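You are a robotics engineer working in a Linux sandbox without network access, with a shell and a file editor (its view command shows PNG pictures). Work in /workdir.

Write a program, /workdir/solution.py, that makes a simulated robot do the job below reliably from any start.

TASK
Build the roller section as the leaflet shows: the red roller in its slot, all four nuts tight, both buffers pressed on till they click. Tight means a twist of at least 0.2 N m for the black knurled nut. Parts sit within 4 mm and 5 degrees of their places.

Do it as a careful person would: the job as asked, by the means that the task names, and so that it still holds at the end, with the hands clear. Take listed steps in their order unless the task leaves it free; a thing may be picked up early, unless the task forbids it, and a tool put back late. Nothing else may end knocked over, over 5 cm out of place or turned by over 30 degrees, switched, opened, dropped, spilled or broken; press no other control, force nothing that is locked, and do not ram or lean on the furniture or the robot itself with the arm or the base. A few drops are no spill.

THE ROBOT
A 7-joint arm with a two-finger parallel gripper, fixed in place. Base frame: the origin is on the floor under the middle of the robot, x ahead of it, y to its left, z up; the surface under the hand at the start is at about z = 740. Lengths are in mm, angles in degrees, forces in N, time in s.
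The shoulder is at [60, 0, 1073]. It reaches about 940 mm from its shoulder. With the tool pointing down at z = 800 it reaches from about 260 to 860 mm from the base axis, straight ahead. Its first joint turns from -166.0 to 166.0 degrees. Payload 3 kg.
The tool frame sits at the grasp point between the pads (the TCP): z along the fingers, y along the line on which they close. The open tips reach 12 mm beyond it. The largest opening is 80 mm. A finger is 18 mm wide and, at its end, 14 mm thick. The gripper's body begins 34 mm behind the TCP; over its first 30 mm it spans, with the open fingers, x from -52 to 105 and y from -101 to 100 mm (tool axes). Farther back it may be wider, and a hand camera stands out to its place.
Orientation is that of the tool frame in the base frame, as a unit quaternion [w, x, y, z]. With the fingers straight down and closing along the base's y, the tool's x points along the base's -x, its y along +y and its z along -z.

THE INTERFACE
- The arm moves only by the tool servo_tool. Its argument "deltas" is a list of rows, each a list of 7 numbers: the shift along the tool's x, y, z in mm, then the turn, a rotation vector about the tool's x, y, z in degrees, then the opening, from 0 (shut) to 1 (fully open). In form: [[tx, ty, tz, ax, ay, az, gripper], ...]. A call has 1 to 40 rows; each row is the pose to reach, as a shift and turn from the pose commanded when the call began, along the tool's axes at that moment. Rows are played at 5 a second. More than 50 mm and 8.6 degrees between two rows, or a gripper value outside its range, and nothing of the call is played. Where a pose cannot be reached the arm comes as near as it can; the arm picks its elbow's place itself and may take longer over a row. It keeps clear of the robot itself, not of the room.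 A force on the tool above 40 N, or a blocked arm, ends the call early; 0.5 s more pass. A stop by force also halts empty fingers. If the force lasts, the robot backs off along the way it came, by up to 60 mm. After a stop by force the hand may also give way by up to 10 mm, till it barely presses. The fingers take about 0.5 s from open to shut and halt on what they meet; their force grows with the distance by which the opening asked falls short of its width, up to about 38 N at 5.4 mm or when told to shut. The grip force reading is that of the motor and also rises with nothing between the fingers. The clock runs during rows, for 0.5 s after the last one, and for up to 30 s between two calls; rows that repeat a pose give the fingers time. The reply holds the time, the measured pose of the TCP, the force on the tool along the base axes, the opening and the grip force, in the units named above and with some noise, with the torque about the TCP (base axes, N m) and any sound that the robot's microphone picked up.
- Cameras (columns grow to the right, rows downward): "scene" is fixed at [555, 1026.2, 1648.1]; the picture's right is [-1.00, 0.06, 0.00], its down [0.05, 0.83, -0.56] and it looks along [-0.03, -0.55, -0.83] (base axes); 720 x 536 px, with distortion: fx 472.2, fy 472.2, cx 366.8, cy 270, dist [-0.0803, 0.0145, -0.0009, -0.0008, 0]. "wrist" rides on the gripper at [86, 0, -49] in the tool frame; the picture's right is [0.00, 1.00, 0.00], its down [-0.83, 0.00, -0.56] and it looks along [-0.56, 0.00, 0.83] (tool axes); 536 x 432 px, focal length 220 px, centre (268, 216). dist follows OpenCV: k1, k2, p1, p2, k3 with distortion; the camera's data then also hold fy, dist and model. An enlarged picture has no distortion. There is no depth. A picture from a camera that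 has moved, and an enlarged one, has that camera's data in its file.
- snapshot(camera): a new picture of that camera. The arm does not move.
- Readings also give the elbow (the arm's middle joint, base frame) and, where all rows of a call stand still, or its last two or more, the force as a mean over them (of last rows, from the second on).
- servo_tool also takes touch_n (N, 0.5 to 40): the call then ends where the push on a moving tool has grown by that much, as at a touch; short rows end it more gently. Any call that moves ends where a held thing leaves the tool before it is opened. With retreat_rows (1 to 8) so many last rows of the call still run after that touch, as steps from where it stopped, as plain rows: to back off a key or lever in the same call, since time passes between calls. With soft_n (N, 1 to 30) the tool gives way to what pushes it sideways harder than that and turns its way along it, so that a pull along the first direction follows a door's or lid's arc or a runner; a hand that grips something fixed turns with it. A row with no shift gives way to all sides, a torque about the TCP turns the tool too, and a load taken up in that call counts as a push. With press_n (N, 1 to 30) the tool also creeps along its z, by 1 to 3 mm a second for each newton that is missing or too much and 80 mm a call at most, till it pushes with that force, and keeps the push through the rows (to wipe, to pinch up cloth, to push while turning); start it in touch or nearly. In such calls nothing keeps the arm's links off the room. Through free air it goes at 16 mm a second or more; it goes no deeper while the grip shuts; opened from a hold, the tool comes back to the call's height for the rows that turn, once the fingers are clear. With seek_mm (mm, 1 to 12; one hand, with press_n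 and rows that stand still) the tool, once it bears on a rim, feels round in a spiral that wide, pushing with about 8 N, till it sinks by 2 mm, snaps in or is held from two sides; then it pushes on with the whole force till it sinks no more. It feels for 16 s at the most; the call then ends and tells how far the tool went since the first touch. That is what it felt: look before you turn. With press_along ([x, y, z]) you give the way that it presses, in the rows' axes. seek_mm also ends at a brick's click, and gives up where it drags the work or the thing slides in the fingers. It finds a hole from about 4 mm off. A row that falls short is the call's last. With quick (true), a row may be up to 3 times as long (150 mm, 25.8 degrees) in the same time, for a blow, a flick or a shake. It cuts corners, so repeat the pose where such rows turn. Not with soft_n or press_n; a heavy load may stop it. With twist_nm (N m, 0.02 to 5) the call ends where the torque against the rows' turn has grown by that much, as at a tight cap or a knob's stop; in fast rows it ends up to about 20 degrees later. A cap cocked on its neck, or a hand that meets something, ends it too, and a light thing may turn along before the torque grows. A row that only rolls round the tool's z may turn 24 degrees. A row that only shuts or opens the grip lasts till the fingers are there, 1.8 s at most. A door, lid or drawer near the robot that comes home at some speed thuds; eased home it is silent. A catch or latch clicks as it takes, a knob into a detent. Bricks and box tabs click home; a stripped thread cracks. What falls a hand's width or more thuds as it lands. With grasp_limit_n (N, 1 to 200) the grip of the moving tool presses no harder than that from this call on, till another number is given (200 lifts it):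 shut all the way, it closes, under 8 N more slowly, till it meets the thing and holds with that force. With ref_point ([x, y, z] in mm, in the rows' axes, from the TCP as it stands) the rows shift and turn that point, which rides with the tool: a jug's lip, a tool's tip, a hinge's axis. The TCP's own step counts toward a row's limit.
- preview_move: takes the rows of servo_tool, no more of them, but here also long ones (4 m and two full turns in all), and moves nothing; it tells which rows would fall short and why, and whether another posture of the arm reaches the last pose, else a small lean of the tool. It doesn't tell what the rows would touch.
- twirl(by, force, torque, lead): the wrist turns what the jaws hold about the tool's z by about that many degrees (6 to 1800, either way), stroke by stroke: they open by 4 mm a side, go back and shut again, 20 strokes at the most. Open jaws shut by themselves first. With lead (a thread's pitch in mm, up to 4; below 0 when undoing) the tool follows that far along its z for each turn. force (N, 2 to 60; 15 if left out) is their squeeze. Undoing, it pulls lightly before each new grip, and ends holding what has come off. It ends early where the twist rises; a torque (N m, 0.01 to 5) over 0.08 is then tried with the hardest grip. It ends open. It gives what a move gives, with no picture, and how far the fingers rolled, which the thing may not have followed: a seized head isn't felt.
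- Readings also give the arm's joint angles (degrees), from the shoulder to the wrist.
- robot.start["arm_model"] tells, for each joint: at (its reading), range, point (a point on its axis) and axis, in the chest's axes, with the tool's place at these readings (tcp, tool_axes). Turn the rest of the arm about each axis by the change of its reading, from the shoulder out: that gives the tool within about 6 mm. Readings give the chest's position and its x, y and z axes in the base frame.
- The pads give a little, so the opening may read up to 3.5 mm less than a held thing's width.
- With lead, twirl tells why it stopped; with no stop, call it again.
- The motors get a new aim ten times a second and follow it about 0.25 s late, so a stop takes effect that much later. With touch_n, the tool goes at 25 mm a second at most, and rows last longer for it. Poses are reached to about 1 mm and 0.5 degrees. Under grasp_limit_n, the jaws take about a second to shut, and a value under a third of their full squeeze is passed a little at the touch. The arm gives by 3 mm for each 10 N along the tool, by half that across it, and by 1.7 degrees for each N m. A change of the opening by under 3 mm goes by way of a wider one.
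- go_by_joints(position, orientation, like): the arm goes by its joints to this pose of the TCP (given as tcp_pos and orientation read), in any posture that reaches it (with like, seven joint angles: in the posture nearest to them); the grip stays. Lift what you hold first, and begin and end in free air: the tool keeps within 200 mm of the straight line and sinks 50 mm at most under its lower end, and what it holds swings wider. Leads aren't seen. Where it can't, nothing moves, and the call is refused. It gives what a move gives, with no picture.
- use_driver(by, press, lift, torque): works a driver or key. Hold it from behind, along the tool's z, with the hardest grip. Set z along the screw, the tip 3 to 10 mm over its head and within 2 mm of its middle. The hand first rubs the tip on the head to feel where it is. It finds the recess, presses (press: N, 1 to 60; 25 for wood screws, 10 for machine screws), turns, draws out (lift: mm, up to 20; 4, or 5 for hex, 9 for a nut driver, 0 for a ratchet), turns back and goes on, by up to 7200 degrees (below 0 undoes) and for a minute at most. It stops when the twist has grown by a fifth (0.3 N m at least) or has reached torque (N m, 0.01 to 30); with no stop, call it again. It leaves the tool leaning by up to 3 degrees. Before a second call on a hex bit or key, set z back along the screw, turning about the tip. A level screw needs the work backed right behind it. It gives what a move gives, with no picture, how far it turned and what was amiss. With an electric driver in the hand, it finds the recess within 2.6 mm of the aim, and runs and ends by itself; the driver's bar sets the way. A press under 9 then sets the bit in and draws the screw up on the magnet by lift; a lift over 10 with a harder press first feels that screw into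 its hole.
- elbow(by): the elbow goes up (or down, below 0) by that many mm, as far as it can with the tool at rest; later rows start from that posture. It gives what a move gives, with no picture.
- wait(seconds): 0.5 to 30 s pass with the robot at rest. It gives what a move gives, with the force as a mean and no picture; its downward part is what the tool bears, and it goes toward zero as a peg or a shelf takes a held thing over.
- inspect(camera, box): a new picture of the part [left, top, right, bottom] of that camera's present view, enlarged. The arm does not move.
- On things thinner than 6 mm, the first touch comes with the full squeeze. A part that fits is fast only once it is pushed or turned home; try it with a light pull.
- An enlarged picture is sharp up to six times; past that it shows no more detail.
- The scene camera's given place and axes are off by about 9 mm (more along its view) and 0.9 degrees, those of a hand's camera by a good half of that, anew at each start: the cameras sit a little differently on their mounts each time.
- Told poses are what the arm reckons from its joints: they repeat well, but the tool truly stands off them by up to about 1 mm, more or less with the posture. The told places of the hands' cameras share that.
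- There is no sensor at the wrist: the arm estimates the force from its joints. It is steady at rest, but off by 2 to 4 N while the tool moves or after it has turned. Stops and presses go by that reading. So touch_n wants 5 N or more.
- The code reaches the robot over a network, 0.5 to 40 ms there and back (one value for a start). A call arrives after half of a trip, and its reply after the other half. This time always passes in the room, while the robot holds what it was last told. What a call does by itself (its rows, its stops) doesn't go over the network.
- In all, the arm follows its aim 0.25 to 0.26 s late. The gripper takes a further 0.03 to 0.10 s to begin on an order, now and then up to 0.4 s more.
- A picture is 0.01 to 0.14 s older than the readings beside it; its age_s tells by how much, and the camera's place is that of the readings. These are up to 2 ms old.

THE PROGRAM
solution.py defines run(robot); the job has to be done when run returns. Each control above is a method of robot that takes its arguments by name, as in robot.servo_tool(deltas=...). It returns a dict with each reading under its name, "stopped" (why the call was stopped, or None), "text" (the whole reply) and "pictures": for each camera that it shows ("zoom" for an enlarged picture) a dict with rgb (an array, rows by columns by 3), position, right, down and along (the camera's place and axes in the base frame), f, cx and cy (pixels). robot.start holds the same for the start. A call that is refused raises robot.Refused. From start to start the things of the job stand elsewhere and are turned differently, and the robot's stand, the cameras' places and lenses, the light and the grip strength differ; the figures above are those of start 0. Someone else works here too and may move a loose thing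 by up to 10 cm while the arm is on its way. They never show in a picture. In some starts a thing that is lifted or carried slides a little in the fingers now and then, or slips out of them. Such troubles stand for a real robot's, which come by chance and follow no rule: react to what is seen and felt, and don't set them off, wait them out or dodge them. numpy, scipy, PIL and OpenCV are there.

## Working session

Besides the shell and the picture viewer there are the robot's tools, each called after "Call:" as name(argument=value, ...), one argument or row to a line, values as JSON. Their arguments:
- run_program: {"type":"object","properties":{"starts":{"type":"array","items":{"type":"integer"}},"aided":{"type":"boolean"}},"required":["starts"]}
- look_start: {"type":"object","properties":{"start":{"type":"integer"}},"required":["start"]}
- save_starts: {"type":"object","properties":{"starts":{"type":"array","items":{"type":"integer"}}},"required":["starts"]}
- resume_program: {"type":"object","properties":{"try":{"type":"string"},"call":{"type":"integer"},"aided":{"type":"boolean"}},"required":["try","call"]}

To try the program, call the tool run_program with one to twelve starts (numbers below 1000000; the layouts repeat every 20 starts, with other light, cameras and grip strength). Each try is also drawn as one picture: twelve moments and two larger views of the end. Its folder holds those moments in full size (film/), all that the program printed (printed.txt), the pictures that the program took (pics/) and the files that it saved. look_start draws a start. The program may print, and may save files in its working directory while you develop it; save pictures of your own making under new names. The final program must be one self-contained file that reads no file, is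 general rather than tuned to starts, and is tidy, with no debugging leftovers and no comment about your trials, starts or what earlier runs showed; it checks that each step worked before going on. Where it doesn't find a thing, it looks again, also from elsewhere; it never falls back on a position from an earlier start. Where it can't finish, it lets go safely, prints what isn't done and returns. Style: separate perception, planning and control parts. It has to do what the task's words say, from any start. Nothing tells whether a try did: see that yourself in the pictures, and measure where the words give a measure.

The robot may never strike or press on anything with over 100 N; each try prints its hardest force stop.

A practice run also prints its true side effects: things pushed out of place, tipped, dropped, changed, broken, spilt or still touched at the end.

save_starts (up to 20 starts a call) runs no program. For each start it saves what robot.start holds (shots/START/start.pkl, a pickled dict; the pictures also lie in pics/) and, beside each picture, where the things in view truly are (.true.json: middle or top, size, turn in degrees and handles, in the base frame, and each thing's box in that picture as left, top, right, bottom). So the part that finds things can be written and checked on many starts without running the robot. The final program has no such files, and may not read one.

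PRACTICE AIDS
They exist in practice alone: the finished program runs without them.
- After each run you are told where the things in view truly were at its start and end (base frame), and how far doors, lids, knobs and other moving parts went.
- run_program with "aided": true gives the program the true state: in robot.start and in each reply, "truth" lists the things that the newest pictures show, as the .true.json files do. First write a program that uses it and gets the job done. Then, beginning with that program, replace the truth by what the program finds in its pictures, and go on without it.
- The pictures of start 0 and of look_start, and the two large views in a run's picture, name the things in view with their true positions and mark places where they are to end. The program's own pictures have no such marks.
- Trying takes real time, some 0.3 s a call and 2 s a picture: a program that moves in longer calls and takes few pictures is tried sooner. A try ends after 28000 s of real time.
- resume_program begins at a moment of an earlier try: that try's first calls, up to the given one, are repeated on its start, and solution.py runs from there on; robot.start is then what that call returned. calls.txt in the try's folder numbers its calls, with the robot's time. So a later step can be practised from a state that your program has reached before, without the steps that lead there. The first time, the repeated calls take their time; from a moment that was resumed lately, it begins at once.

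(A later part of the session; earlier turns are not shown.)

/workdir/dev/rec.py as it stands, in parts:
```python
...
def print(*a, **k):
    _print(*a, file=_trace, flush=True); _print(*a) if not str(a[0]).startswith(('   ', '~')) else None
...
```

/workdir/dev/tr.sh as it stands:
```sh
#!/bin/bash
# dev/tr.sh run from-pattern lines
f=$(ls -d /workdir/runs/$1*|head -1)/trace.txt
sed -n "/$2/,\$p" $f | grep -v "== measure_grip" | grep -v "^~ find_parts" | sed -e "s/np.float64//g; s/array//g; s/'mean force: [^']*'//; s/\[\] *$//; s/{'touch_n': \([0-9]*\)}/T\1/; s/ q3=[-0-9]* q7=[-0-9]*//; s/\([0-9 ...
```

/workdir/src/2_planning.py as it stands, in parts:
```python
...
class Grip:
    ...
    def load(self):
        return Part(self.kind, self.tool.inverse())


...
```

```bash
cd /workdir && dev/tr.sh 037_start111 "#376 " 42 200; grep -n "== fetch nut 4" -A32 runs/037_start111/trace.txt | head -50 | sed -e "s/'mean force: [^']*'//; s/np.float64//g; s/array//g" | cut -c1-200
```

```text
 #376 servo n=6 p=[339.1, 690.2, 789.9] F=[0.1, 1.4, -0.4] M=-0.3 w=25.5 t=635.6 
~ == place nut 2 real 555
 #377 servo n=13 p=[455.8, 606.6, 836.3] F=[1.4, 0.8, 0.6] M=-0.3 w=0.0 t=639.6 ['stopped in row 13: the held thing left the tool; the commanded pose is now the measured one']
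nut 2: a move was stopped: stopped in row 13: the held thing left the tool; the commanded pose is now the measured one
~ == recover nut 2 real 558
 #378 servo n=3 {'grasp_limit_n': 200} p=[454.8, 606.0, 836.6] F=[1.1, 0.8, 0.9] M=-0.23 w=0.0 t=640.7 
 #379 servo n=7 T25 p=[453.7, 606.2, 870.2] F=[-1.5, 1.2, -1.9] M=0.04 w=0.0 t=643.0 
~ == tighten nut 2 real 559
 #380 servo n=13 p=[459.2, 601.9, 863.2] F=[0.2, -0.8, -1.0] M=0.17 w=0.0 t=646.2 
~ locate nut (([-0.07, 0.11, 3.37]), ([-0.76, -0.44, 0. ]), (0.28))
nut 2: nut 2 is not on its post
~ == recover nut 2 real 561
 #382 servo n=3 {'grasp_limit_n': 200} p=[459.2, 602.0, 863.5] F=[0.0, -0.3, -1.0] M=0.17 w=0.0 t=647.4 
 #383 servo n=2 T25 p=[459.3, 601.9, 870.3] F=[-1.7, 1.3, 0.2] M=-0.16 w=0.0 t=648.3 
~ state 383
~ == fetch nut 2 real 561
~ == survey real 561
 #384 servo n=15 p=[566.7, 445.0, 1079.7] F=[-1.3, 2.6, 0.8] M=0.11 w=0.0 t=651.9 
 #386 servo n=10 p=[756.5, 270.1, 1079.6] F=[-1.5, 1.8, 0.8] M=-0.2 w=0.0 t=654.5 
 #388 servo n=17 p=[316.3, 610.1, 1078.7] F=[-0.9, 0.0, -0.5] M=-0.11 w=0.0 t=658.5 
~ find_leaflet (([403.65, 283.03, 741.46]), (135.35)) (3.5s)
~ nut [279.54 678.34 751.66] x[-0.7 0.71 -0.09] z[-0.1 0.03 0.99] seen 1.00
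~ nut [351.48 640.86 751.91] x[-0.7 0.7 -0.14] z[-0.14 0.06 0.99] seen 0.98
~ nut [415.19 631.85 754.04] x[-0.8 -0.61 0.01] z[-0.6 0.79 -0.08] seen 0.94 (21.2s)
~ buffer [318.66 745.77 765.67] x[-0.71 0.71 0.01] z[-0. -0.01 1. ] seen 1.00
~ buffer [257.95 722.86 765.85] x[-0.71 0.71 0.02] z[ 0.02 -0.01 1. ] seen 1.00 (4.5s)
~ plan_pick None (0.0s)
 #391 servo n=21 p=[446.0, 645.6, 868.4] F=[-0.7, 1.7, 1.5] M=0.09 w=79.8 t=677.1 
 #393 servo n=3 p=[408.0, 624.1, 868.6] F=[-0.6, 0.6, -0.3] M=-0.09 w=79.8 t=678.5 
~ measure nut [413.41 634.25 747.57] x[-0.79 -0.61 0. ] z[-0.61 0.79 -0. ] seen 0.99 (0.1s)
~ plan_pick None (0.0s)
~ plan_pick tool [215.59 546.1 757.88] yaw/lean ((314.09), ([ 0., -0., 0.])) open 33.0 w 26 (0.1s)
~ plan_pick tool [164.7 597.04 757.85] yaw/lean ((320.05), ([ 0., -0., 0.])) open 33.0 w 26 (0.3s)
~ plan_pick tool [215.59 546.1 757.88] yaw/lean ((314.09), ([ 0., -0., 0.])) open 33.0 w 26 (0.2s)
~ plan_pick tool [164.7 597.04 757.85] yaw/lean ((320.05), ([ 0., -0., 0.])) open 33.0 w 26 (0.1s)
~ plan_pick tool [215.59 546.1 764.35] yaw/lean ((314.09), ([ 0., 0., -0.])) open 33.0 w 26 (0.2s)
~ plan_pick tool [164.7 597.04 764.32] yaw/lean ((320.05), ([ 0., 0., -0.])) open 33.0 w 26 (0.2s)
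~ plan_pick tool [215.59 546.1 764.35] yaw/lean ((314.09), ([-0., -0., 0.])) open 33.0 w 26 (0.2s)
~ plan_pick tool [164.7 597.04 764.32] yaw/lean ((320.05), ([-0., -0., 0.])) open 33.0 w 26 (0.2s)
 #395 servo n=7 p=[395.7, 656.5, 824.6] F=[-0.6, 2.0, -0.2] M=0.0 w=79.8 t=689.5 
 #396 servo n=6 T10 p=[406.1, 644.2, 781.9] F=[-0.8, -0.8, -2.1] M=0.15 w=32.8 t=692.2 
~ last look [-0.15 0.2 1.04]
706:~ == fetch nut 4 real 845
707-~ plan_pick None (0.0s)
708-   #593 servo n=16  p=[273.1, 603.8, 868.8] F=[1.5, -0.8, 0.6] M=0.11 w=79.5 q3=18 q7=-56 t=1025.9 
709-   #595 servo n=7  p=[207.9, 539.0, 868.2] F=[1.4, -0.1, 0.0] M=0.11 w=79.5 q3=20 q7=-51 t=1027.9 
710-~ measure nut [218.01 545.71 753.27] x[0.28 0.96 0.  ] z[ 0.96 -0.28 -0.  ] seen 1.00 (0.0s)
711-~ plan_pick None (0.0s)
712-~ plan_pick tool [215.59 546.1  757.88] yaw/lean ((314.09701785234927), ([ 0., -0.,  0.])) open 33.0 w 26 (0.1s)
713-~ plan_pick tool [164.7  597.04 757.85] yaw/lean ((320.0530808518028), ([ 0., -0.,  0.])) open 33.0 w 26 (0.1s)
714-~ plan_pick tool [215.59 546.1  757.88] yaw/lean ((314.09701785234927), ([ 0., -0.,  0.])) open 33.0 w 26 (0.1s)
715-~ plan_pick tool [164.7  597.04 757.85] yaw/lean ((320.05308085180275), ([ 0., -0.,  0.])) open 33.0 w 26 (0.0s)
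716-~ plan_pick tool [215.59 546.1  764.35] yaw/lean ((314.09701785234927), ([ 0.,  0., -0.])) open 33.0 w 26 (0.0s)
717-   #597 servo n=9  p=[242.9, 538.1, 824.7] F=[1.5, -1.8, 1.8] M=-0.07 w=79.5 q3=33 q7=-104 t=1033.5 
718-   #598 elbow n=0 {'by': 12.476873504708237} p=[242.7, 538.5, 825.1] F=[0.2, -3.0, 0.1] M=-0.11 w=79.5 q3=23 q7=-111 t=1034.5 
719-   #599 servo n=6 {'touch_n': 10} p=[228.1, 542.8, 781.0] F=[0.2, 2.6, 1.4] M=0.3 w=33.3 q3=22 q7=-110 t=1037.1 
720-~ last look [ 0.03 -0.05  0.51]
721-   #601 servo n=9 {'touch_n': 7} p=[220.2, 545.1, 759.5] F=[0.9, -0.2, -0.6] M=-0.09 w=33.3 q3=21 q7=-111 t=1039.5 
722-   #602 servo n=3 {'grasp_limit_n': 200} p=[220.2, 545.1, 759.6] F=[0.8, -0.4, -0.2] M=-0.13 w=25.8 q3=21 q7=-111 t=1040.8 []
723-   #603 servo n=6  p=[220.5, 545.5, 784.4] F=[0.8, -0.9, -0.4] M=-0.25 w=25.8 q3=22 q7=-110 t=1042.5 
724-   #604 servo n=12  p=[217.1, 546.8, 785.7] F=[0.0, 1.3, -1.5] M=-0.13 w=25.8 q3=-0 q7=-81 t=1045.5 
725-   #605 servo n=12  p=[212.7, 547.3, 786.5] F=[0.3, 0.7, -2.3] M=0.01 w=25.8 q3=-21 q7=-52 t=1048.4 
726-   #606 servo n=2  p=[212.0, 546.8, 785.2] F=[-1.3, 0.2, -1.6] M=0.04 w=25.8 q3=-21 q7=-50 t=1049.3 
727-   #607 servo n=5 {'touch_n': 10} p=[212.3, 547.0, 774.2] F=[-0.9, 0.4, -0.8] M=0.11 w=25.8 q3=-21 q7=-50 t=1050.8 
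728-   #608 servo n=3  p=[212.2, 547.0, 772.8] F=[0.0, 0.3, -1.6] M=0.04 w=25.8 q3=-21 q7=-50 t=1051.9 []
729-~ == measure_grip  real 864
730-~ measure_grip (([-1.61,  0.14,  7.72]), ([-0.17, 70.21,  0.07]), 'part', ([215.38, 546.04, 765.78]))
731-   #610 servo n=3  p=[212.5, 547.0, 775.9] F=[-0.4, -0.7, -0.5] M=-0.03 w=25.8 q3=-21 q7=-50 t=1053.1 []
732-~ == measure_grip  real 865
733-~ measure_grip (([-1.68,  0.14,  7.71]), ([-0.32, 70.33,  0.11]), 'part', ([215.2 , 546.03, 768.94]))
734-   #612 servo n=3  p=[212.4, 547.0, 775.8] F=[-0.9, 0.2, -1.2] M=-0.03 w=25.8 q3=-21 q7=-50 t=1054.2 []
735-   #613 servo n=13 {'touch_n': 7} p=[212.6, 546.7, 757.5] F=[-0.2, 0.6, 2.2] M=0.19 w=25.8 q3=-21 q7=-49 t=1057.3 ["stopped in row 13: the force on the tool changed by as much as was asked; the co
736-   #614 servo n=3 {'grasp_limit_n': 200} p=[212.6, 546.7, 757.5] F=[-0.2, 0.6, 1.0] M=0.22 w=34.7 q3=-21 q7=-49 t=1058.6 []
737-   #615 servo n=10  p=[212.7, 546.7, 817.0] F=[1.1, 0.5, 0.3] M=-0.04 w=34.7 q3=-21 q7=-51 t=1061.1 
738-~ state 615
739:~ == fetch nut 4 real 869
740-~ plan_pick tool [215.59 546.1  764.35] yaw/lean ((344.09701785234927), ([ 0.,  0., -0.])) open 33.0 w 26 (0.1s)
741-   #616 servo n=12  p=[264.3, 596.8, 866.2] F=[2.6, -1.4, 2.0] M=-0.04 w=80.1 q3=-10 q7=-67 t=1064.2 
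742-   #617 servo n=3  p=[272.3, 603.1, 866.8] F=[1.5, -2.0, -0.1] M=-0.12 w=80.1 q3=-8 q7=-68 t=1065.4 
743-   #619 servo n=7  p=[208.6, 538.8, 866.6] F=[2.5, -1.1, 2.7] M=0.02 w=80.1 q3=-7 q7=-63 t=1067.4 []
744-~ measure nut [218.49 546.59 744.71] x[0.27 0.96 0.  ] z[-0. -0.  1.] seen 1.00 (0.0s)
745-~ plan_pick tool [218.49 546.59 757.21] yaw/lean ((314.09701785234927), ([ 0., -0.,  0.])) open 33.0 w 26 (0.1s)
746-   #621 servo n=3  p=[218.8, 546.6, 827.4] F=[1.2, -1.3, 1.7] M=-0.02 w=80.1 q3=-8 q7=-65 t=1068.6 
747-   #622 servo n=6 {'touch_n': 10} p=[218.6, 546.4, 781.2] F=[0.7, 0.2, -0.3] M=-0.05 w=33.3 q3=-6 q7=-65 t=1071.3 
748-~ last look [-0.02 -0.08  0.05]
749-   #624 servo n=9 {'touch_n': 7} p=[218.1, 546.4, 757.5] F=[-0.3, 0.8, 0.4] M=0.15 w=33.3 q3=-5 q7=-66 t=1073.6 
750-   #625 servo n=3 {'grasp_limit_n': 200} p=[218.1, 546.4, 757.5] F=[-0.3, 0.3, 0.3] M=0.15 w=25.5 q3=-5 q7=-66 t=1074.9 []
751-   #626 servo n=6  p=[218.0, 546.1, 782.5] F=[0.8, 1.4, -1.2] M=-0.14 w=25.5 q3=-6 q7=-65 t=1076.7 
752-~ == place nut 4 real 876
753-   #627 servo n=16  p=[395.4, 537.9, 844.6] F=[-0.1, 0.5, -0.8] M=-0.14 w=25.5 q3=-9 q7=-81 t=1081.5 
754-   #628 servo n=5 {'touch_n': 10} p=[395.9, 538.2, 832.4] F=[0.8, 1.5, 1.6] M=0.24 w=25.5 q3=-8 q7=-82 t=1083.0 
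755-   #629 servo n=3  p=[395.9, 538.3, 832.6] F=[0.9, 1.2, 1.7] M=0.23 w=25.5 q3=-8 q7=-82 t=1084.1 []
```

```bash
cd /workdir && sed -n 756,800p runs/037_start111/trace.txt | sed -e "s/'mean force: [^']*'//; s/np.float64//g; s/array//g; s/ q3=[-0-9]*//" | cut -c1-170 | head -28; echo ...; grep -n "nut 4 did not come tight" -B9 runs/037_start111/trace.txt | head -10 | sed -e "s/'mean force: [^']*'//; s/np.float64//g; s/array//g; s/ q3=[-0-9]*//" | cut -c1-170; ls shots/1000/pics; python3 -c "
import json
d=json.load(open('shots/1000/pics/000_scene.true.json'))
t=d if isinstance(d,list) else d.get('things',d)
print([x for x in t if 'nut' in str(x)][:1])"
```

```text
~ == measure_grip  real 881
~ measure_grip (([ 0.2 , -0.02, 12.1 ]), ([-0.53, -1.23, -0.06]), 'part', ([395.91, 538.13, 820.72]))
   #631 servo n=3  p=[395.7, 538.6, 832.0] F=[0.2, 1.1, 1.0] M=0.17 w=25.5 q7=-83 t=1085.3 []
   #632 servo n=11 {'touch_n': 6} p=[396.1, 538.2, 822.2] F=[0.9, -1.2, 0.2] M=0.06 w=25.5 q7=-83 t=1087.7 ["stopped in row 9: the force on the tool changed by as much as
   #633 servo n=3 {'grasp_limit_n': 200} p=[396.1, 538.2, 822.2] F=[0.8, -1.0, 0.2] M=0.07 w=35.3 q7=-83 t=1089.0 []
   #634 servo n=10  p=[396.5, 538.3, 882.2] F=[-0.4, -1.8, -1.4] M=-0.26 w=35.3 q7=-82 t=1091.5 
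~ == tighten nut 4 real 884
   #635 servo n=14  p=[396.1, 538.2, 862.9] F=[-0.2, -1.4, -0.4] M=0.0 w=35.3 q7=-148 t=1094.9 
~ locate nut (([-0.06, -0.14, -3.58]), ([-1.34,  1.28,  0.  ]), (1.0))
   #637 servo n=7  p=[395.8, 538.2, 832.2] F=[0.0, -1.5, -0.6] M=0.19 w=32.5 q7=-147 t=1096.8 []
   #638 servo n=10 {'touch_n': 7} p=[395.7, 538.2, 813.6] F=[-0.1, 0.4, 0.3] M=-0.08 w=32.5 q7=-148 t=1099.3 
   #639 servo n=3 {'grasp_limit_n': 30} p=[395.8, 538.3, 813.4] F=[-0.1, -0.5, 2.0] M=-0.06 w=24.9 q7=-148 t=1100.4 []
   #640 servo n=7 {'twist_nm': 1.0} p=[395.6, 538.3, 813.2] F=[2.8, -1.5, -0.2] M=-0.31 w=24.9 q7=-1 t=1102.3 
   #641 servo n=9  p=[396.2, 538.2, 813.4] F=[-0.3, -0.1, 0.1] M=-0.3 w=31.9 q7=-148 t=1105.1 
   #642 servo n=3 {'grasp_limit_n': 30} p=[395.9, 538.4, 812.7] F=[-0.6, 1.3, 1.8] M=-0.32 w=25.5 q7=-148 t=1106.2 []
   #643 servo n=7 {'twist_nm': 1.0} p=[396.1, 538.5, 812.5] F=[2.6, -2.0, 0.2] M=0.06 w=25.5 q7=-0 t=1108.3 
   #644 servo n=9  p=[395.9, 538.5, 812.0] F=[-0.6, 0.0, 0.8] M=0.08 w=32.5 q7=-148 t=1111.0 
   #645 servo n=3 {'grasp_limit_n': 30} p=[395.8, 538.6, 812.0] F=[-0.5, -0.1, 0.7] M=0.06 w=24.9 q7=-148 t=1112.1 []
   #646 servo n=7 {'twist_nm': 1.0} p=[395.8, 538.5, 812.2] F=[2.8, -1.1, -1.0] M=-0.08 w=24.9 q7=-0 t=1114.0 
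   #647 servo n=9  p=[395.1, 539.1, 811.8] F=[0.6, 1.9, -0.1] M=0.07 w=31.9 q7=-148 t=1116.5 
   #648 servo n=3 {'grasp_limit_n': 30} p=[396.0, 538.1, 811.8] F=[0.4, 0.9, 1.9] M=0.11 w=25.5 q7=-148 t=1117.6 []
   #649 servo n=7 {'twist_nm': 1.0} p=[396.3, 538.2, 811.8] F=[0.6, -3.0, 0.5] M=-0.24 w=25.5 q7=-1 t=1119.5 
   #650 servo n=9  p=[396.0, 538.1, 811.3] F=[-0.6, -2.2, -0.9] M=0.02 w=32.5 q7=-148 t=1122.0 
   #651 servo n=3 {'grasp_limit_n': 30} p=[396.1, 537.8, 811.3] F=[-0.5, -2.1, -0.9] M=0.04 w=25.2 q7=-148 t=1123.1 []
   #652 servo n=7 {'twist_nm': 1.0} p=[395.8, 537.9, 811.5] F=[2.3, -1.2, 0.3] M=-0.16 w=25.2 q7=-1 t=1125.0 
   #653 servo n=9  p=[395.6, 538.0, 811.3] F=[0.2, 0.2, 0.3] M=-0.21 w=32.2 q7=-148 t=1127.7 
   #654 servo n=3 {'grasp_limit_n': 30} p=[395.6, 537.8, 811.4] F=[0.1, 1.1, -0.2] M=-0.13 w=25.5 q7=-148 t=1128.8 []
   #655 servo n=1  p=[395.6, 537.7, 811.4] F=[0.5, 2.1, 0.7] M=-0.19 w=25.5 q7=-145 t=1129.5 
...
875-   #747 servo n=1  p=[395.6, 538.4, 811.6] F=[1.1, 1.4, 1.5] M=-0.06 w=24.9 q7=-101 t=1215.1 
876-   #748 servo n=1  p=[395.6, 538.3, 811.6] F=[1.2, 1.9, 2.0] M=-0.1 w=24.9 q7=-98 t=1215.8 
877-   #749 servo n=8  p=[395.8, 537.9, 811.9] F=[0.9, 0.3, 0.0] M=-0.06 w=24.9 q7=-63 t=1217.9 
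878-   #750 servo n=7  p=[395.9, 538.6, 811.6] F=[0.3, 1.7, 0.5] M=-0.05 w=31.9 q7=-148 t=1220.0 
879-   #751 servo n=3 {'grasp_limit_n': 200} p=[395.9, 538.6, 811.4] F=[0.6, 1.6, -0.2] M=-0.06 w=25.2 q7=-148 t=1221.3 []
880-   #752 servo n=12 {'touch_n': 7} p=[395.6, 538.8, 819.9] F=[0.4, -0.5, -1.9] M=-0.13 w=25.2 q7=-148 t=1224.2 
881-   #753 servo n=12 {'touch_n': 7} p=[395.5, 538.6, 811.4] F=[-0.1, -0.9, 1.3] M=0.17 w=25.2 q7=-148 t=1227.2 
882-   #754 servo n=3 {'grasp_limit_n': 200} p=[395.5, 538.6, 811.4] F=[-0.4, -0.6, 1.6] M=0.17 w=32.2 q7=-148 t=1228.5 []
883-   #755 servo n=10  p=[396.1, 537.7, 871.2] F=[-1.7, 0.5, 2.3] M=0.12 w=32.2 q7=-148 t=1231.0 
884:nut 4: nut 4 did not come tight
000_scene.json
000_scene.png
000_scene.true.json
000_wrist.json
000_wrist.png
000_wrist.true.json
[{'name': 'black knurled nut', 'centre': [383.0, 671.0, 753.0], 'size': [26.0, 26.0, 11.0], 'yaw': 135.0, 'tilt': 0, 'foot_top_z': [748.0, 759.0], 'box': [455, 242, 468, 253]}]
```

```bash
cd /workdir && for s in 100 104 105 108 110 111; do echo == $s; grep -h -E "touch_n': 6|locate nut|== place nut|seek" runs/037_start$s/trace.txt | sed -e "s/'mean force: [^']*'//; s/np.float64//g; s/array//g; s/ q3=[-0-9]* q7=[-0-9]*//; s/the force on the tool changed.*//; s/{'touch_n': 6}//; s/ real.*//; s/~ locate nut/L/; s/~ == //" | tr -s ' ' | cut -c1-110 | awk '/place/{printf "\n%s ",$0; n=0; next} {n++; if(n<=2) printf "%s |",$0}' | sed -e 's/F=[^M]*M=[-0-9.]*//; s/ t=[0-9.]*//' | cut -c1-190; done
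```

```text
== 100

place nut 1  #288 servo n=11 p=[722.3, 338.0, 821.2]  w=25.3  |L (([-0.14, 0.05, 2.35]), ([0.86, 1.14, 0. ]), (1.0)) |
place nut 2  #396 servo n=11 p=[459.6, 600.9, 820.8]  w=25.3  |L (([ 0.25, -0.11, 2.64]), ([0.71, 2.11, 0. ]), (0.95)) |
place nut 3  #510 servo n=11 p=[658.0, 275.0, 821.2]  w=24.8 ["stopped in row 11:  |L (([-0.23, 0.24, 2.14]), ([-1.25, -0.12, -0. ]), (0.99)) |
place nut 4  #615 servo n=11 p=[396.0, 537.9, 820.1]  w=25.3  |L (([-0.15, -0. , 2.42]), ([-0.94, -0.2 , 0. ]), (1.0)) |
== 104

place nut 1  #273 servo n=11 p=[721.9, 337.7, 820.1]  w=25.1 ["stopped in row 11:  |L (([ 0.02, -0.02, 3.37]), ([1.73, 1.55, 0. ]), (0.99)) |
place nut 2 
place nut 2  #393 servo n=11 p=[462.2, 602.2, 821.4]  w=25.1  |L (([ 0.46, -0.14, 3.26]), ([0.82, 2.65, 0. ]), (0.97)) |
place nut 3  #491 servo n=11 p=[658.1, 274.1, 820.4]  w=24.5  |L (([-0.02, 0.03, 3.32]), ([-0.71, 0.43, -0. ]), (1.0)) |
place nut 4  #592 servo n=11 p=[396.7, 536.5, 822.1]  w=25.1 ["stopped in row 10:  |L (([-0.18, 0.1 , 3.25]), ([-0.47, 1.71, -0. ]), (1.0)) |
== 105

place nut 1 
place nut 1  #336 servo n=11 p=[721.3, 336.5, 822.5]  w=24.7  |L (([ 0.04, -0.12, 3.36]), ([-0.09, -0.56, 0. ]), (0.98)) |
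place nut 2  #469 servo n=11 p=[458.5, 601.2, 824.5]  w=25.2 ["stopped in row 9:  | #470 servo n=8 {'press_n': 8, 'press_along': [0.11992373288914177, 0.015933307271071187, 0.992655241264226
place nut 3  #553 servo n=11 p=[657.9, 273.8, 821.2]  w=25.2  |L (([-0.2 , 0.12, 1.77]), ([0.51, 1.08, 0. ]), (1.0)) |
== 108

place nut 1  #315 servo n=11 p=[722.4, 338.7, 821.4]  w=25.1  |L (([-0.07, 0.14, 4.31]), ([-0.59, -0.32, -0. ]), (0.97)) |
place nut 2  #425 servo n=11 p=[459.3, 602.0, 821.7]  w=24.9  |L (([0.35, 0.07, 4.01]), ([-1.1 , -1.87, 0. ]), (0.96)) |
place nut 3  #539 servo n=11 p=[658.7, 275.3, 820.9]  w=24.5  |L (([-0.36, 0.37, 3.87]), ([0.49, 1.51, 0. ]), (0.99)) |
place nut 4  #644 servo n=11 p=[396.7, 538.9, 822.1]  w=24.9 ["stopped in row 9:  |L (([0.15, 0.03, 4.85]), ([-1.21, -0.72, 0. ]), (1.0)) |
== 110

place nut 1  #296 servo n=11 p=[721.9, 338.4, 821.0]  w=25.2  |L (([-0.26, 0.2 , 2.64]), ([ 0.89, 1.53, -0. ]), (0.99)) |
place nut 2 
place nut 2  #424 servo n=11 p=[459.0, 601.7, 819.8]  w=25.2  |L (([0.04, 0.13, 2.94]), ([-0.61, 2.04, -0. ]), (0.96)) |
place nut 3 
place nut 3  #538 servo n=11 p=[658.2, 275.0, 820.7]  w=25.2 ["stopped in row 11:  |L (([-0.4 , 0.31, 2.94]), ([-1.42, 0.16, 0. ]), (1.0)) |
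place nut 4  #658 servo n=11 p=[395.5, 537.7, 820.0]  w=24.7 ["stopped in row 11:  |L (([-0.72, 0.15, 3.07]), ([-1.07, -0.53, 0. ]), (1.0)) |
== 111

place nut 1  #297 servo n=11 p=[722.0, 338.9, 820.5]  w=25.2  |L (([ 0.03, -0.03, 1.83]), ([-0.06, 0.37, 0. ]), (0.99)) |
place nut 2 L (([-0.07, 0.11, 3.37]), ([-0.76, -0.44, 0. ]), (0.28)) |
place nut 2  #424 servo n=11 p=[459.9, 601.8, 821.9]  w=24.6  |L (([ 0.39, -0.04, 3.25]), ([-1.17, -1.37, 0. ]), (0.94)) |
place nut 3  #524 servo n=11 p=[659.2, 275.8, 822.4]  w=24.9 ["stopped in row 11:  |L (([ 0.15, -0.11, 3.09]), ([-0.62, 0.67, -0. ]), (1.0)) |
place nut 4  #632 servo n=11 p=[396.1, 538.2, 822.2]  w=25.5 ["stopped in row 9:  |L (([-0.06, -0.14, -3.58]), ([-1.34, 1.28, 0. ]), (1.0)) |
```

```bash
cd /workdir && cat > solution.py <<'E'
def run(robot):
    for cam in ('scene', 'wrist'):
        r = robot.snapshot(camera=cam)
        for t in r['truth']:
            if 'nut' in t['name']: print(cam, t)
E
grep -n "^61[3-6]\b" runs/037_start111/calls.txt | cut -c1-120
```

```text
613:613 1057.3 s servo_tool
614:614 1058.6 s servo_tool
615:615 1061.1 s servo_tool
616:616 1064.2 s servo_tool
```

Call:
resume_program(
  try="037_start111",
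  call=615,
  aided=true,
)

```text
start 111: the program ran to its end; ended at 1061 s after 2 calls; force stops 0; side effects: none; picture: runs/038_start111/film.png
truly, at the start (base frame, mm): grey drum roller middle [695.0, 90.0, 770.0], turned 135.0 degrees; grey drum roller middle [599.0, 186.0, 770.0], turned 135.0 degrees; grey drum roller middle [827.0, 170.0, 770.0], turned 135.0 degrees; red brake roller middle [647.0, 138.0, 770.0], turned 135.0 degrees; grey drum roller middle [779.0, 218.0, 770.0], turned 135.0 degrees; blue keeper bar middle [445.0, 422.0, 758.0], turned 134.0 degrees; blue keeper bar middle [388.0, 369.0, 758.0], turned 133.0 degrees; black knurled nut middle [383.0, 671.0, 753.0], turned 135.0 degrees; black knurled nut middle [339.0, 690.0, 753.0], turned 134.0 degrees; yellow end buffer middle [319.0, 746.0, 768.0], turned 139.0 degrees; black knurled nut middle [351.0, 642.0, 753.0], turned 133.0 degrees; black knurled nut middle [279.0, 679.0, 753.0], turned 123.0 degrees; yellow end buffer middle [258.0, 723.0, 768.0], turned 138.0 degrees; leaflet middle [336.0, 215.0, 873.0], turned 135.0 degrees
truly, at the end (base frame, mm): grey drum roller middle [650.0, 349.0, 782.0], turned 135.0 degrees; grey drum roller middle [605.0, 394.0, 782.0], turned 135.0 degrees; grey drum roller middle [559.0, 439.0, 782.0], turned 135.0 degrees; red brake roller middle [514.0, 485.0, 782.0], turned 135.0 degrees; grey drum roller middle [469.0, 529.0, 782.0], turned 135.0 degrees; blue keeper bar middle [591.0, 471.0, 790.0], turned 135.0 degrees; blue keeper bar middle [527.0, 406.0, 790.0], turned 135.0 degrees; black knurled nut middle [722.0, 339.0, 800.0], turned 109.0 degrees; black knurled nut middle [218.0, 546.0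, 745.0], turned -19.0 degrees; yellow end buffer middle [319.0, 746.0, 768.0], turned 139.0 degrees; black knurled nut middle [459.0, 602.0, 800.0], turned 117.0 degrees; black knurled nut middle [658.0, 275.0, 800.0], turned 107.0 degrees; yellow end buffer middle [258.0, 723.0, 768.0], turned 138.0 degrees; leaflet middle [336.0, 215.0, 873.0], turned 135.0 degrees
scene {'name': 'black knurled nut', 'centre': [722.0, 339.0, 800.0], 'size': [26.0, 26.0, 11.0], 'yaw': 109.0, 'tilt': 0, 'foot_top_z': [794.0, 805.0]}
scene {'name': 'black knurled nut', 'centre': [218.0, 546.0, 745.0], 'size': [26.0, 26.0, 11.0], 'yaw': -19.0, 'tilt': 180, 'foot_top_z': [740.0, 751.0]}
scene {'name': 'black knurled nut', 'centre': [459.0, 602.0, 800.0], 'size': [26.0, 26.0, 11.0], 'yaw': 117.0, 'tilt': 0, 'foot_top_z': [794.0, 805.0]}
scene {'name': 'black knurled nut', 'centre': [658.0, 275.0, 800.0], 'size': [26.0, 26.0, 11.0], 'yaw': 107.0, 'tilt': 0, 'foot_top_z': [794.0, 805.0]}
wrist {'name': 'black knurled nut', 'centre': [722.0, 339.0, 800.0], 'size': [26.0, 26.0, 11.0], 'yaw': 109.0, 'tilt': 0, 'foot_top_z': [794.0, 805.0]}
wrist {'name': 'black knurled nut', 'centre': [218.0, 546.0, 745.0], 'size': [26.0, 26.0, 11.0], 'yaw': -19.0, 'tilt': 180, 'foot_top_z': [740.0, 751.0]}
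wrist {'name': 'black knurled nut', 'centre': [459.0, 602.0, 800.0], 'size': [26.0, 26.0, 11.0], 'yaw': 117.0, 'tilt': 0, 'foot_top_z': [794.0, 805.0]}
wrist {'name': 'black knurled nut', 'centre': [658.0, 275.0, 800.0], 'size': [26.0, 26.0, 11.0], 'yaw': 107.0, 'tilt': 0, 'foot_top_z': [794.0, 805.0]}
```

```bash
cd /workdir && cat dev/lie.py; dev/tr.sh 037_start105 "#297 " 30 170 | grep -v "plan_pick None"; dev/tr.sh 037_start107 "#80 " 400 170 | grep -E "grey|measure|==  fetch|^roller" | head -40
```

```text
"offline: recovery plans for small parts lying at random"
from load import *
import time,sys
def go(a):
    run,kindname=a
    st,D,log=replay(run,60); w=st.world; kind=G[kindname]; rng=np.random.default_rng(1)
    views=[v for i,v in D.items() if v.camera.on_hand and not v.zoom][:3]
    chart=Chart(w.frame,(620,400),3); w.spots=open_spots(views,chart,w)
    seats=plan_seats(w,3); out=[run+' spots '+str([w.frame.local(s)[:2].round().tolist() for s in w.spots])]
    k=len(seats)-1 if kind is BUFFER else 9
    seat=seats[k]; w.fitted=[s.part for s in seats[:k]]; w.loose=[p for p in w.loose if p.kind is BUFFER and kind is NUT]
    now=tool_pose(w.frame((300,0,200)),heading(w.frame.p-SHOULDER)+250)
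    for t in range(10):
        x,y=rng.uniform(240,420),rng.uniform(-80,120); p=w.frame((x,y,0)); z=12+(8 if w.wood.distance(p[None])[0]<0.1 else 0)+(kind is NUT)
        part=Part(kind,upright(p+Z*z,rng.uniform(0,360))@Pose(R=turn(X*90)),1.0); msg=f'  {x:.0f},{y:.0f},{z} top {heading(w.frame.R.T@part.pose.z):.0f}:'
        t0=time.time()
        for n in range(3):
            if plan_pick(w,part,seat,now): msg+=' pick'; break
            r=plan_freeing(w,part,seat,now)
            if not r: msg+=' FAIL'; break
            g,rest=r; put=plan_placing(w,rest,Grip(kind,g.hold.closed,g.hold.width),g.tool)
            try: 
                w.route(now,backed(g.tool,70),80); w.route(g.tool.shifted(Z*25),put.shifted(Z*29),g.hold.width,Grip(kind,g.hold.closed,g.hold.width).load()); ok=''
            except Trouble: ok='NOWAY'
            msg+=f' [tilt {angle_between(g.tool.z,-Z):.0f} w{g.hold.width} -> {w.frame.local(rest.pose.p)[:2].round()} up {rest.pose.z[2]:.0f} tilt {angle_between(put.z,-Z):.0f} dir {wrap(heading(-put.z)-heading(put.p-SHOULDER)):.0f} {ok}]'; part=rest.part
        out.append(msg+f' {time.time()-t0:.0f}s')
    return '\n'.join(out)
if __name__=='__main__':
    from multiprocessing import Pool
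    with Pool(2) as p:
        for o in p.imap(go,[(r,sys.argv[1]) for r in ('035_start27','035_start28')]): print(o)
 #297 servo n=40 p=[746.3, 406.3, 801.5] F=[-0.9, -1.0, -1.8] M=0.0 w=0.0 t=496.8 ['stopped in row 38: the held thing left the tool; the commanded pose is now the measure
nut 1: a move was stopped: stopped in row 38: the held thing left the tool; the commanded pose is now the measured one
~ == recover nut 1 real 488
 #298 servo n=3 {'grasp_limit_n': 200} p=[745.2, 407.7, 802.1] F=[-1.1, -0.4, -2.1] M=0.04 w=0.0 t=497.9 
 #299 servo n=10 T25 p=[745.5, 407.6, 870.0] F=[0.7, 0.6, 0.0] M=-0.19 w=0.0 t=501.6 
~ state 299
~ == fetch nut 1 real 490
~ == survey real 490
 #300 servo n=29 p=[564.9, 444.5, 1080.6] F=[-0.9, 0.8, 2.0] M=0.01 w=0.0 t=508.1 
 #302 servo n=10 p=[754.8, 270.7, 1079.8] F=[-1.3, 0.6, 2.0] M=-0.18 w=0.0 t=510.7 
 #304 servo n=17 p=[314.7, 611.0, 1079.7] F=[0.2, -1.1, 1.9] M=0.09 w=0.0 t=514.7 
~ find_leaflet (([406.53, 286.71, 740.39]), (135.14)) (4.5s)
~ nut [681.57 443.41 745.91] x[-0.71 0.71 0. ] z[-0.04 -0.04 1. ] seen 1.00
~ nut [338.76 628.26 753.34] x[-0.71 0.7 -0.08] z[-0.02 0.1 0.99] seen 0.99
~ nut [299.21 668.11 754.57] x[-0.7 0.69 -0.18] z[-0.12 0.14 0.98] seen 0.99
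~ nut [335.43 726.6 753.89] x[-0.69 0.7 -0.16] z[-0.2 0.03 0.98] seen 0.97 (4.0s)
~ buffer [287.18 743.21 768.42] x[-0.71 0.71 0. ] z[-0. -0. 1.] seen 0.98
~ buffer [272.72 700.37 768.49] x[-0.71 0.71 0.01] z[0.01 0. 1. ] seen 0.96 (3.6s)
 #307 servo n=21 p=[697.6, 470.7, 861.0] F=[-0.5, 0.9, 2.5] M=-0.08 w=79.9 t=528.5 
 #309 servo n=3 p=[674.6, 436.2, 860.8] F=[-0.3, 0.3, 1.2] M=0.03 w=79.9 t=529.7 
~ measure nut [682.52 442.88 746.08] x[-0.71 0.71 -0.04] z[-0.07 -0.01 1. ] seen 0.96 (0.1s)
~ plan_pick tool [536.05 265.55 758.2 ] yaw/lean ((254.15), ([ 0., -0., 0.])) open 33.0 w 26 (0.3s)
~ plan_pick tool [224.18 547.65 758.11] yaw/lean ((313.31), ([ 0., -0., 0.])) open 33.0 w 26 (0.1s)
~ plan_pick tool [536.05 265.55 758.2 ] yaw/lean ((254.15), ([ 0., -0., 0.])) open 33.0 w 26 (0.1s)
~ plan_pick tool [224.18 547.65 758.11] yaw/lean ((313.31), ([ 0., -0., 0.])) open 33.0 w 26 (0.1s)
~ plan_pick tool [536.05 265.55 764.66] yaw/lean ((344.15), ([ 0., 0., -0.])) open 33.0 w 26 (0.1s)
~ plan_pick tool [224.18 547.65 764.57] yaw/lean ((313.31), ([ 0., 0., -0.])) open 33.0 w 26 (0.1s)
~ plan_pick tool [536.05 265.55 764.66] yaw/lean ((344.15), ([-0., -0., 0.])) open 33.0 w 26 (0.2s)
 #80 servo n=6 p=[705.3, -459.2, 814.9] F=[0.0, 0.3, -1.3] M=-0.01 w=0.0 t=147.4 ['stopped in row 6: the held thing left the tool; the commanded pose is now the measured 
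roller 3: a move was stopped: stopped in row 6: the held thing left the tool; the commanded pose is now the measured one
~ grey roller [ 554.03 -428.75 769.78] x[0. 1. 0.] z[-0.01 -0. 1. ] seen 0.86
~ grey roller [ 554.68 -292.44 770.48] x[-0. 1. 0.] z[ 0.02 -0. 1. ] seen 0.85 (46.5s)
~ measure grey roller [ 555.08 -292.6 771.57] x[0. 1. 0.] z[-0. -0. 1.] seen 0.66 (0.1s)
~ measure_grip (([-0.4 , 0.13, 18.74]), ([-0.01, -0.01, 0.01]), 'part', ([705.18, -84.39, 818.19]))
~ locate grey roller (([ 0.1 , -0.36, 1.1 ]), ([-0.05, -0. , 0.01]), (0.96))
~ measure grey roller [ 554.91 -427.81 770.54] x[0. 1. 0.] z[-0. 0. 1.] seen 0.83 (0.2s)
~ measure_grip (([ 0.5 , 0.15, 18.5 ]), ([-0.14, 0.08, 0.21]), 'part', ([ 705.53, -150.31, 818.7 ]))
~ locate grey roller (([ 0.15, -0.18, 0.94]), ([-0.03, -0. , -0.12]), (0.97))
~ grey roller [662.24 95.43 786.99] x[ 0.05 1. -0. ] z[ 0.03 -0. 1. ] seen 0.46 (75.2s)
~ measure grey roller [672.17 85.02 793.58] x[-0.07 1. 0. ] z[0. 0. 1.] seen 0.23 (2.7s)
roller 5: the grey roller is not where it was
~ grey roller [ 455.02 -640.3 776.38] x[ 0.03 1. -0. ] z[ 0.05 -0. 1. ] seen 0.47 (43.8s)
~ measure grey roller [ 454.45 -652.29 774.08] x[ 0.04 1. -0. ] z[ 0. -0. 1.] seen 0.03 (1.3s)
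roller 5: the grey roller is not where it was
~ grey roller [669.23 101.86 771.77] x[0.05 1. 0. ] z[-0.07 0. 1. ] seen 0.45 (34.3s)
~ measure grey roller [678.34 97.09 779.15] x[0.03 1. 0. ] z[ 0. -0. 1.] seen 0.32 (1.1s)
roller 5: the grey roller is not where it was
~ grey roller [ 718.23 -659.37 771.1 ] x[-0. 1. 0.] z[ 0.04 -0. 1. ] seen 0.45 (46.8s)
~ measure grey roller [ 711.03 -656.67 773.38] x[-0. 1. 0.] z[-0.1 -0. 1. ] seen 0.55 (0.4s)
roller 5: the hand has no room to take the grey roller
roller 5: no loose grey roller is in sight
~ grey roller [ 717.88 -659.38 771.44] x[-0. 1. 0.] z[ 0.04 -0. 1. ] seen 0.45 (26.8s)
~ measure grey roller [ 712.36 -656.48 774.14] x[-0. 1. 0.] z[-0.09 -0. 1. ] seen 0.56 (0.3s)
roller 5: the hand has no room to take the grey roller
~ grey roller [669.16 102.34 771.53] x[0.05 1. 0. ] z[-0.07 0. 1. ] seen 0.45 (19.6s)
~ measure grey roller [678.32 97.75 778.4 ] x[ 0.03 1. -0. ] z[-0. 0. 1.] seen 0.31 (0.8s)
roller 5: the grey roller is not where it was
~ grey roller [ 718.48 -659.35 770.84] x[-0. 1. 0.] z[ 0.04 -0. 1. ] seen 0.45 (19.9s)
~ measure grey roller [ 713.41 -656.66 774.43] x[-0. 1. 0.] z[-0.1 -0. 0.99] seen 0.57 (0.4s)
roller 5: the hand has no room to take the grey roller
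roller 5: no loose grey roller is in sight
~ grey roller [ 718.42 -659.35 770.87] x[-0. 1. 0.] z[ 0.04 -0. 1. ] seen 0.45 (17.1s)
~ measure grey roller [ 692.21 -657.07 802.9 ] x[ 1. 0. -0.1] z[-0. -1. -0.01] seen 0.63 (0.5s)
roller 5: the hand has no room to take the grey roller
```

View /workdir/runs/037_start107/film.png

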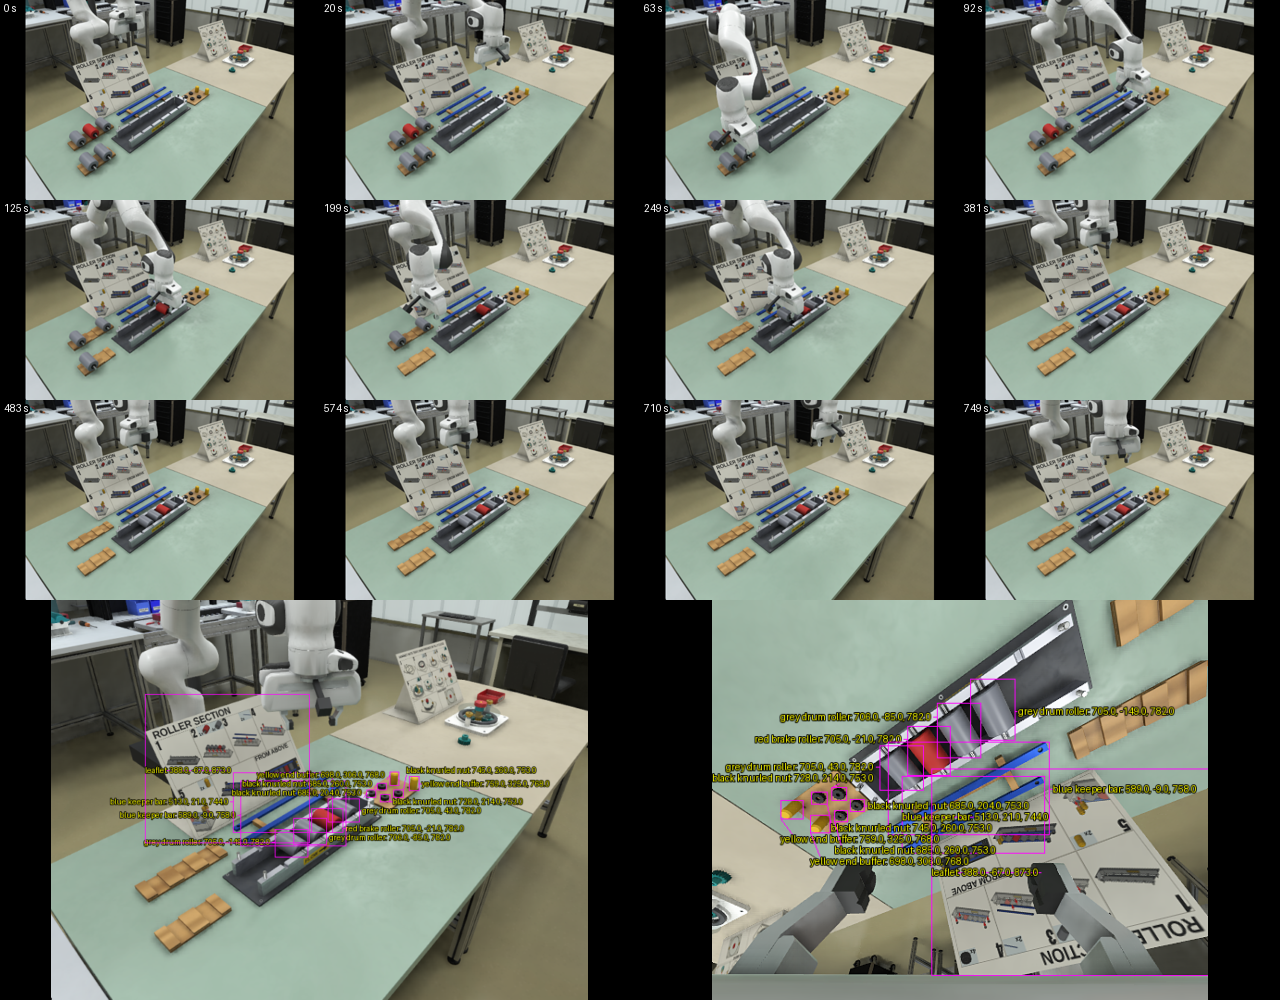

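```bash
cd /workdir && dev/tr.sh 037_start107 "== fetch roller 3" 14 190; grep -h "heard" runs/037_start107/trace.txt | cut -c1-200 | head -3; dev/tr.sh 037_start108 "== fetch roller 1" 24 190 | grep -v "^~ \(nut\|buf\|keep\)"
```

```text
~ == fetch roller 3 real 178
~ plan_pick tool [ 705.14 -460.08 788.57] yaw/lean ((270.61), ([-15. , -0.16, 0. ])) open 80.0 w 74 (0.1s)
 #70 servo n=13 p=[701.4, -410.6, 885.9] F=[-0.1, -1.0, -0.6] M=-0.03 w=79.9 t=134.1 
 #72 servo n=6 p=[695.4, -464.9, 886.0] F=[-0.4, -0.3, 0.0] M=-0.1 w=79.9 t=135.9 
~ measure grey roller [ 704.85 -464.55 771.56] x[-0. 1. 0.] z[-0. -0. 1.] seen 0.91 (0.2s)
~ plan_pick tool [ 704.84 -459.76 789.43] yaw/lean ((270.08), ([-15. , -0.02, 0. ])) open 80.0 w 74 (0.2s)
 #74 servo n=6 p=[705.6, -441.5, 857.1] F=[-0.2, -1.1, 0.1] M=0.11 w=79.9 t=137.8 
 #75 elbow n=0 {'by': 7.44} p=[705.0, -441.9, 856.8] F=[0.4, -1.3, -0.2] M=-0.01 w=79.9 t=138.7 
 #76 servo n=6 T10 p=[704.6, -453.5, 812.7] F=[0.7, 0.0, 0.3] M=-0.04 w=79.9 t=141.3 
~ last look [0.09 0.02 0.06]
 #78 servo n=9 T7 p=[705.3, -459.8, 789.5] F=[-1.4, 0.3, -0.6] M=0.0 w=79.9 t=143.7 
 #79 servo n=3 {'grasp_limit_n': 200} p=[705.3, -459.6, 789.4] F=[-0.9, -0.3, -1.0] M=-0.05 w=73.1 t=145.0 
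 #80 servo n=6 p=[705.3, -459.2, 814.9] F=[0.0, 0.3, -1.3] M=-0.01 w=0.0 t=147.4 ['stopped in row 6: the held thing left the tool; the commanded pose is now the measured one']
roller 3: a move was stopped: stopped in row 6: the held thing left the tool; the commanded pose is now the measured one
~ == fetch roller 1 real 112
~ plan_pick tool [778.69 217.91 789.06] yaw/lean ((315.05), ([-0., 0., 0.])) open 80.0 w 74 (0.2s)
 #31 servo n=21 p=[789.1, 257.7, 885.7] F=[-1.9, 1.6, -2.6] M=0.37 w=80.0 t=60.4 
 #33 servo n=6 p=[771.8, 211.3, 885.3] F=[0.0, 2.1, -3.3] M=0.33 w=80.0 t=62.2 
~ measure grey roller [778.62 218.09 770.98] x[-0.71 0.71 -0. ] z[0. 0. 1.] seen 0.93 (0.1s)
~ plan_pick tool [778.62 218.09 789.48] yaw/lean ((315.00), ([-0., 0., 0.])) open 80.0 w 74 (0.1s)
 #35 servo n=3 p=[778.6, 218.7, 859.1] F=[-0.7, 1.8, -2.5] M=0.45 w=80.0 t=63.5 
 #36 servo n=6 T10 p=[778.5, 218.0, 813.2] F=[-2.2, -0.2, -0.8] M=-0.12 w=80.0 t=66.2 
~ last look [ 0.03 -0.04 0.16]
 #38 servo n=9 T7 p=[778.7, 217.9, 789.9] F=[1.0, 0.9, -0.1] M=0.07 w=80.0 t=68.6 
 #39 servo n=3 {'grasp_limit_n': 200} p=[778.7, 218.0, 790.0] F=[1.0, 0.4, 0.0] M=-0.02 w=72.8 t=69.9 
 #40 servo n=6 p=[778.5, 218.1, 815.1] F=[1.8, 0.9, -0.8] M=-0.03 w=0.0 t=72.3 ['stopped in row 6: the held thing left the tool; the commanded pose is now the measured one']
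roller 1: a move was stopped: stopped in row 6: the held thing left the tool; the commanded pose is now the measured one
~ == recover roller 1 real 124
 #41 servo n=3 {'grasp_limit_n': 200} p=[778.5, 218.1, 815.1] F=[1.8, 1.0, -0.9] M=-0.01 w=0.0 t=73.5 
 #42 servo n=9 T25 p=[778.4, 218.5, 869.6] F=[-0.2, -0.9, 0.7] M=0.03 w=0.0 t=76.6 
~ state 42
~ == fetch roller 1 real 126
~ == survey real 126
 #43 servo n=18 p=[566.2, 445.5, 1079.7] F=[-0.8, -1.0, 0.5] M=0.1 w=0.0 t=80.8 
 #45 servo n=10 p=[756.2, 271.4, 1079.3] F=[-0.7, 0.1, 1.6] M=0.05 w=0.0 t=83.3 
 #47 servo n=17 p=[316.0, 611.5, 1080.2] F=[-0.9, -0.3, -0.5] M=0.0 w=0.0 t=87.3 
~ find_leaflet (([365.42, 326.85, 743.44]), (134.41)) (7.1s)
~ grey roller [784.36 223.51 770.36] x[-0.71 0.71 -0. ] z[0.01 0.01 1. ] seen 0.89
```

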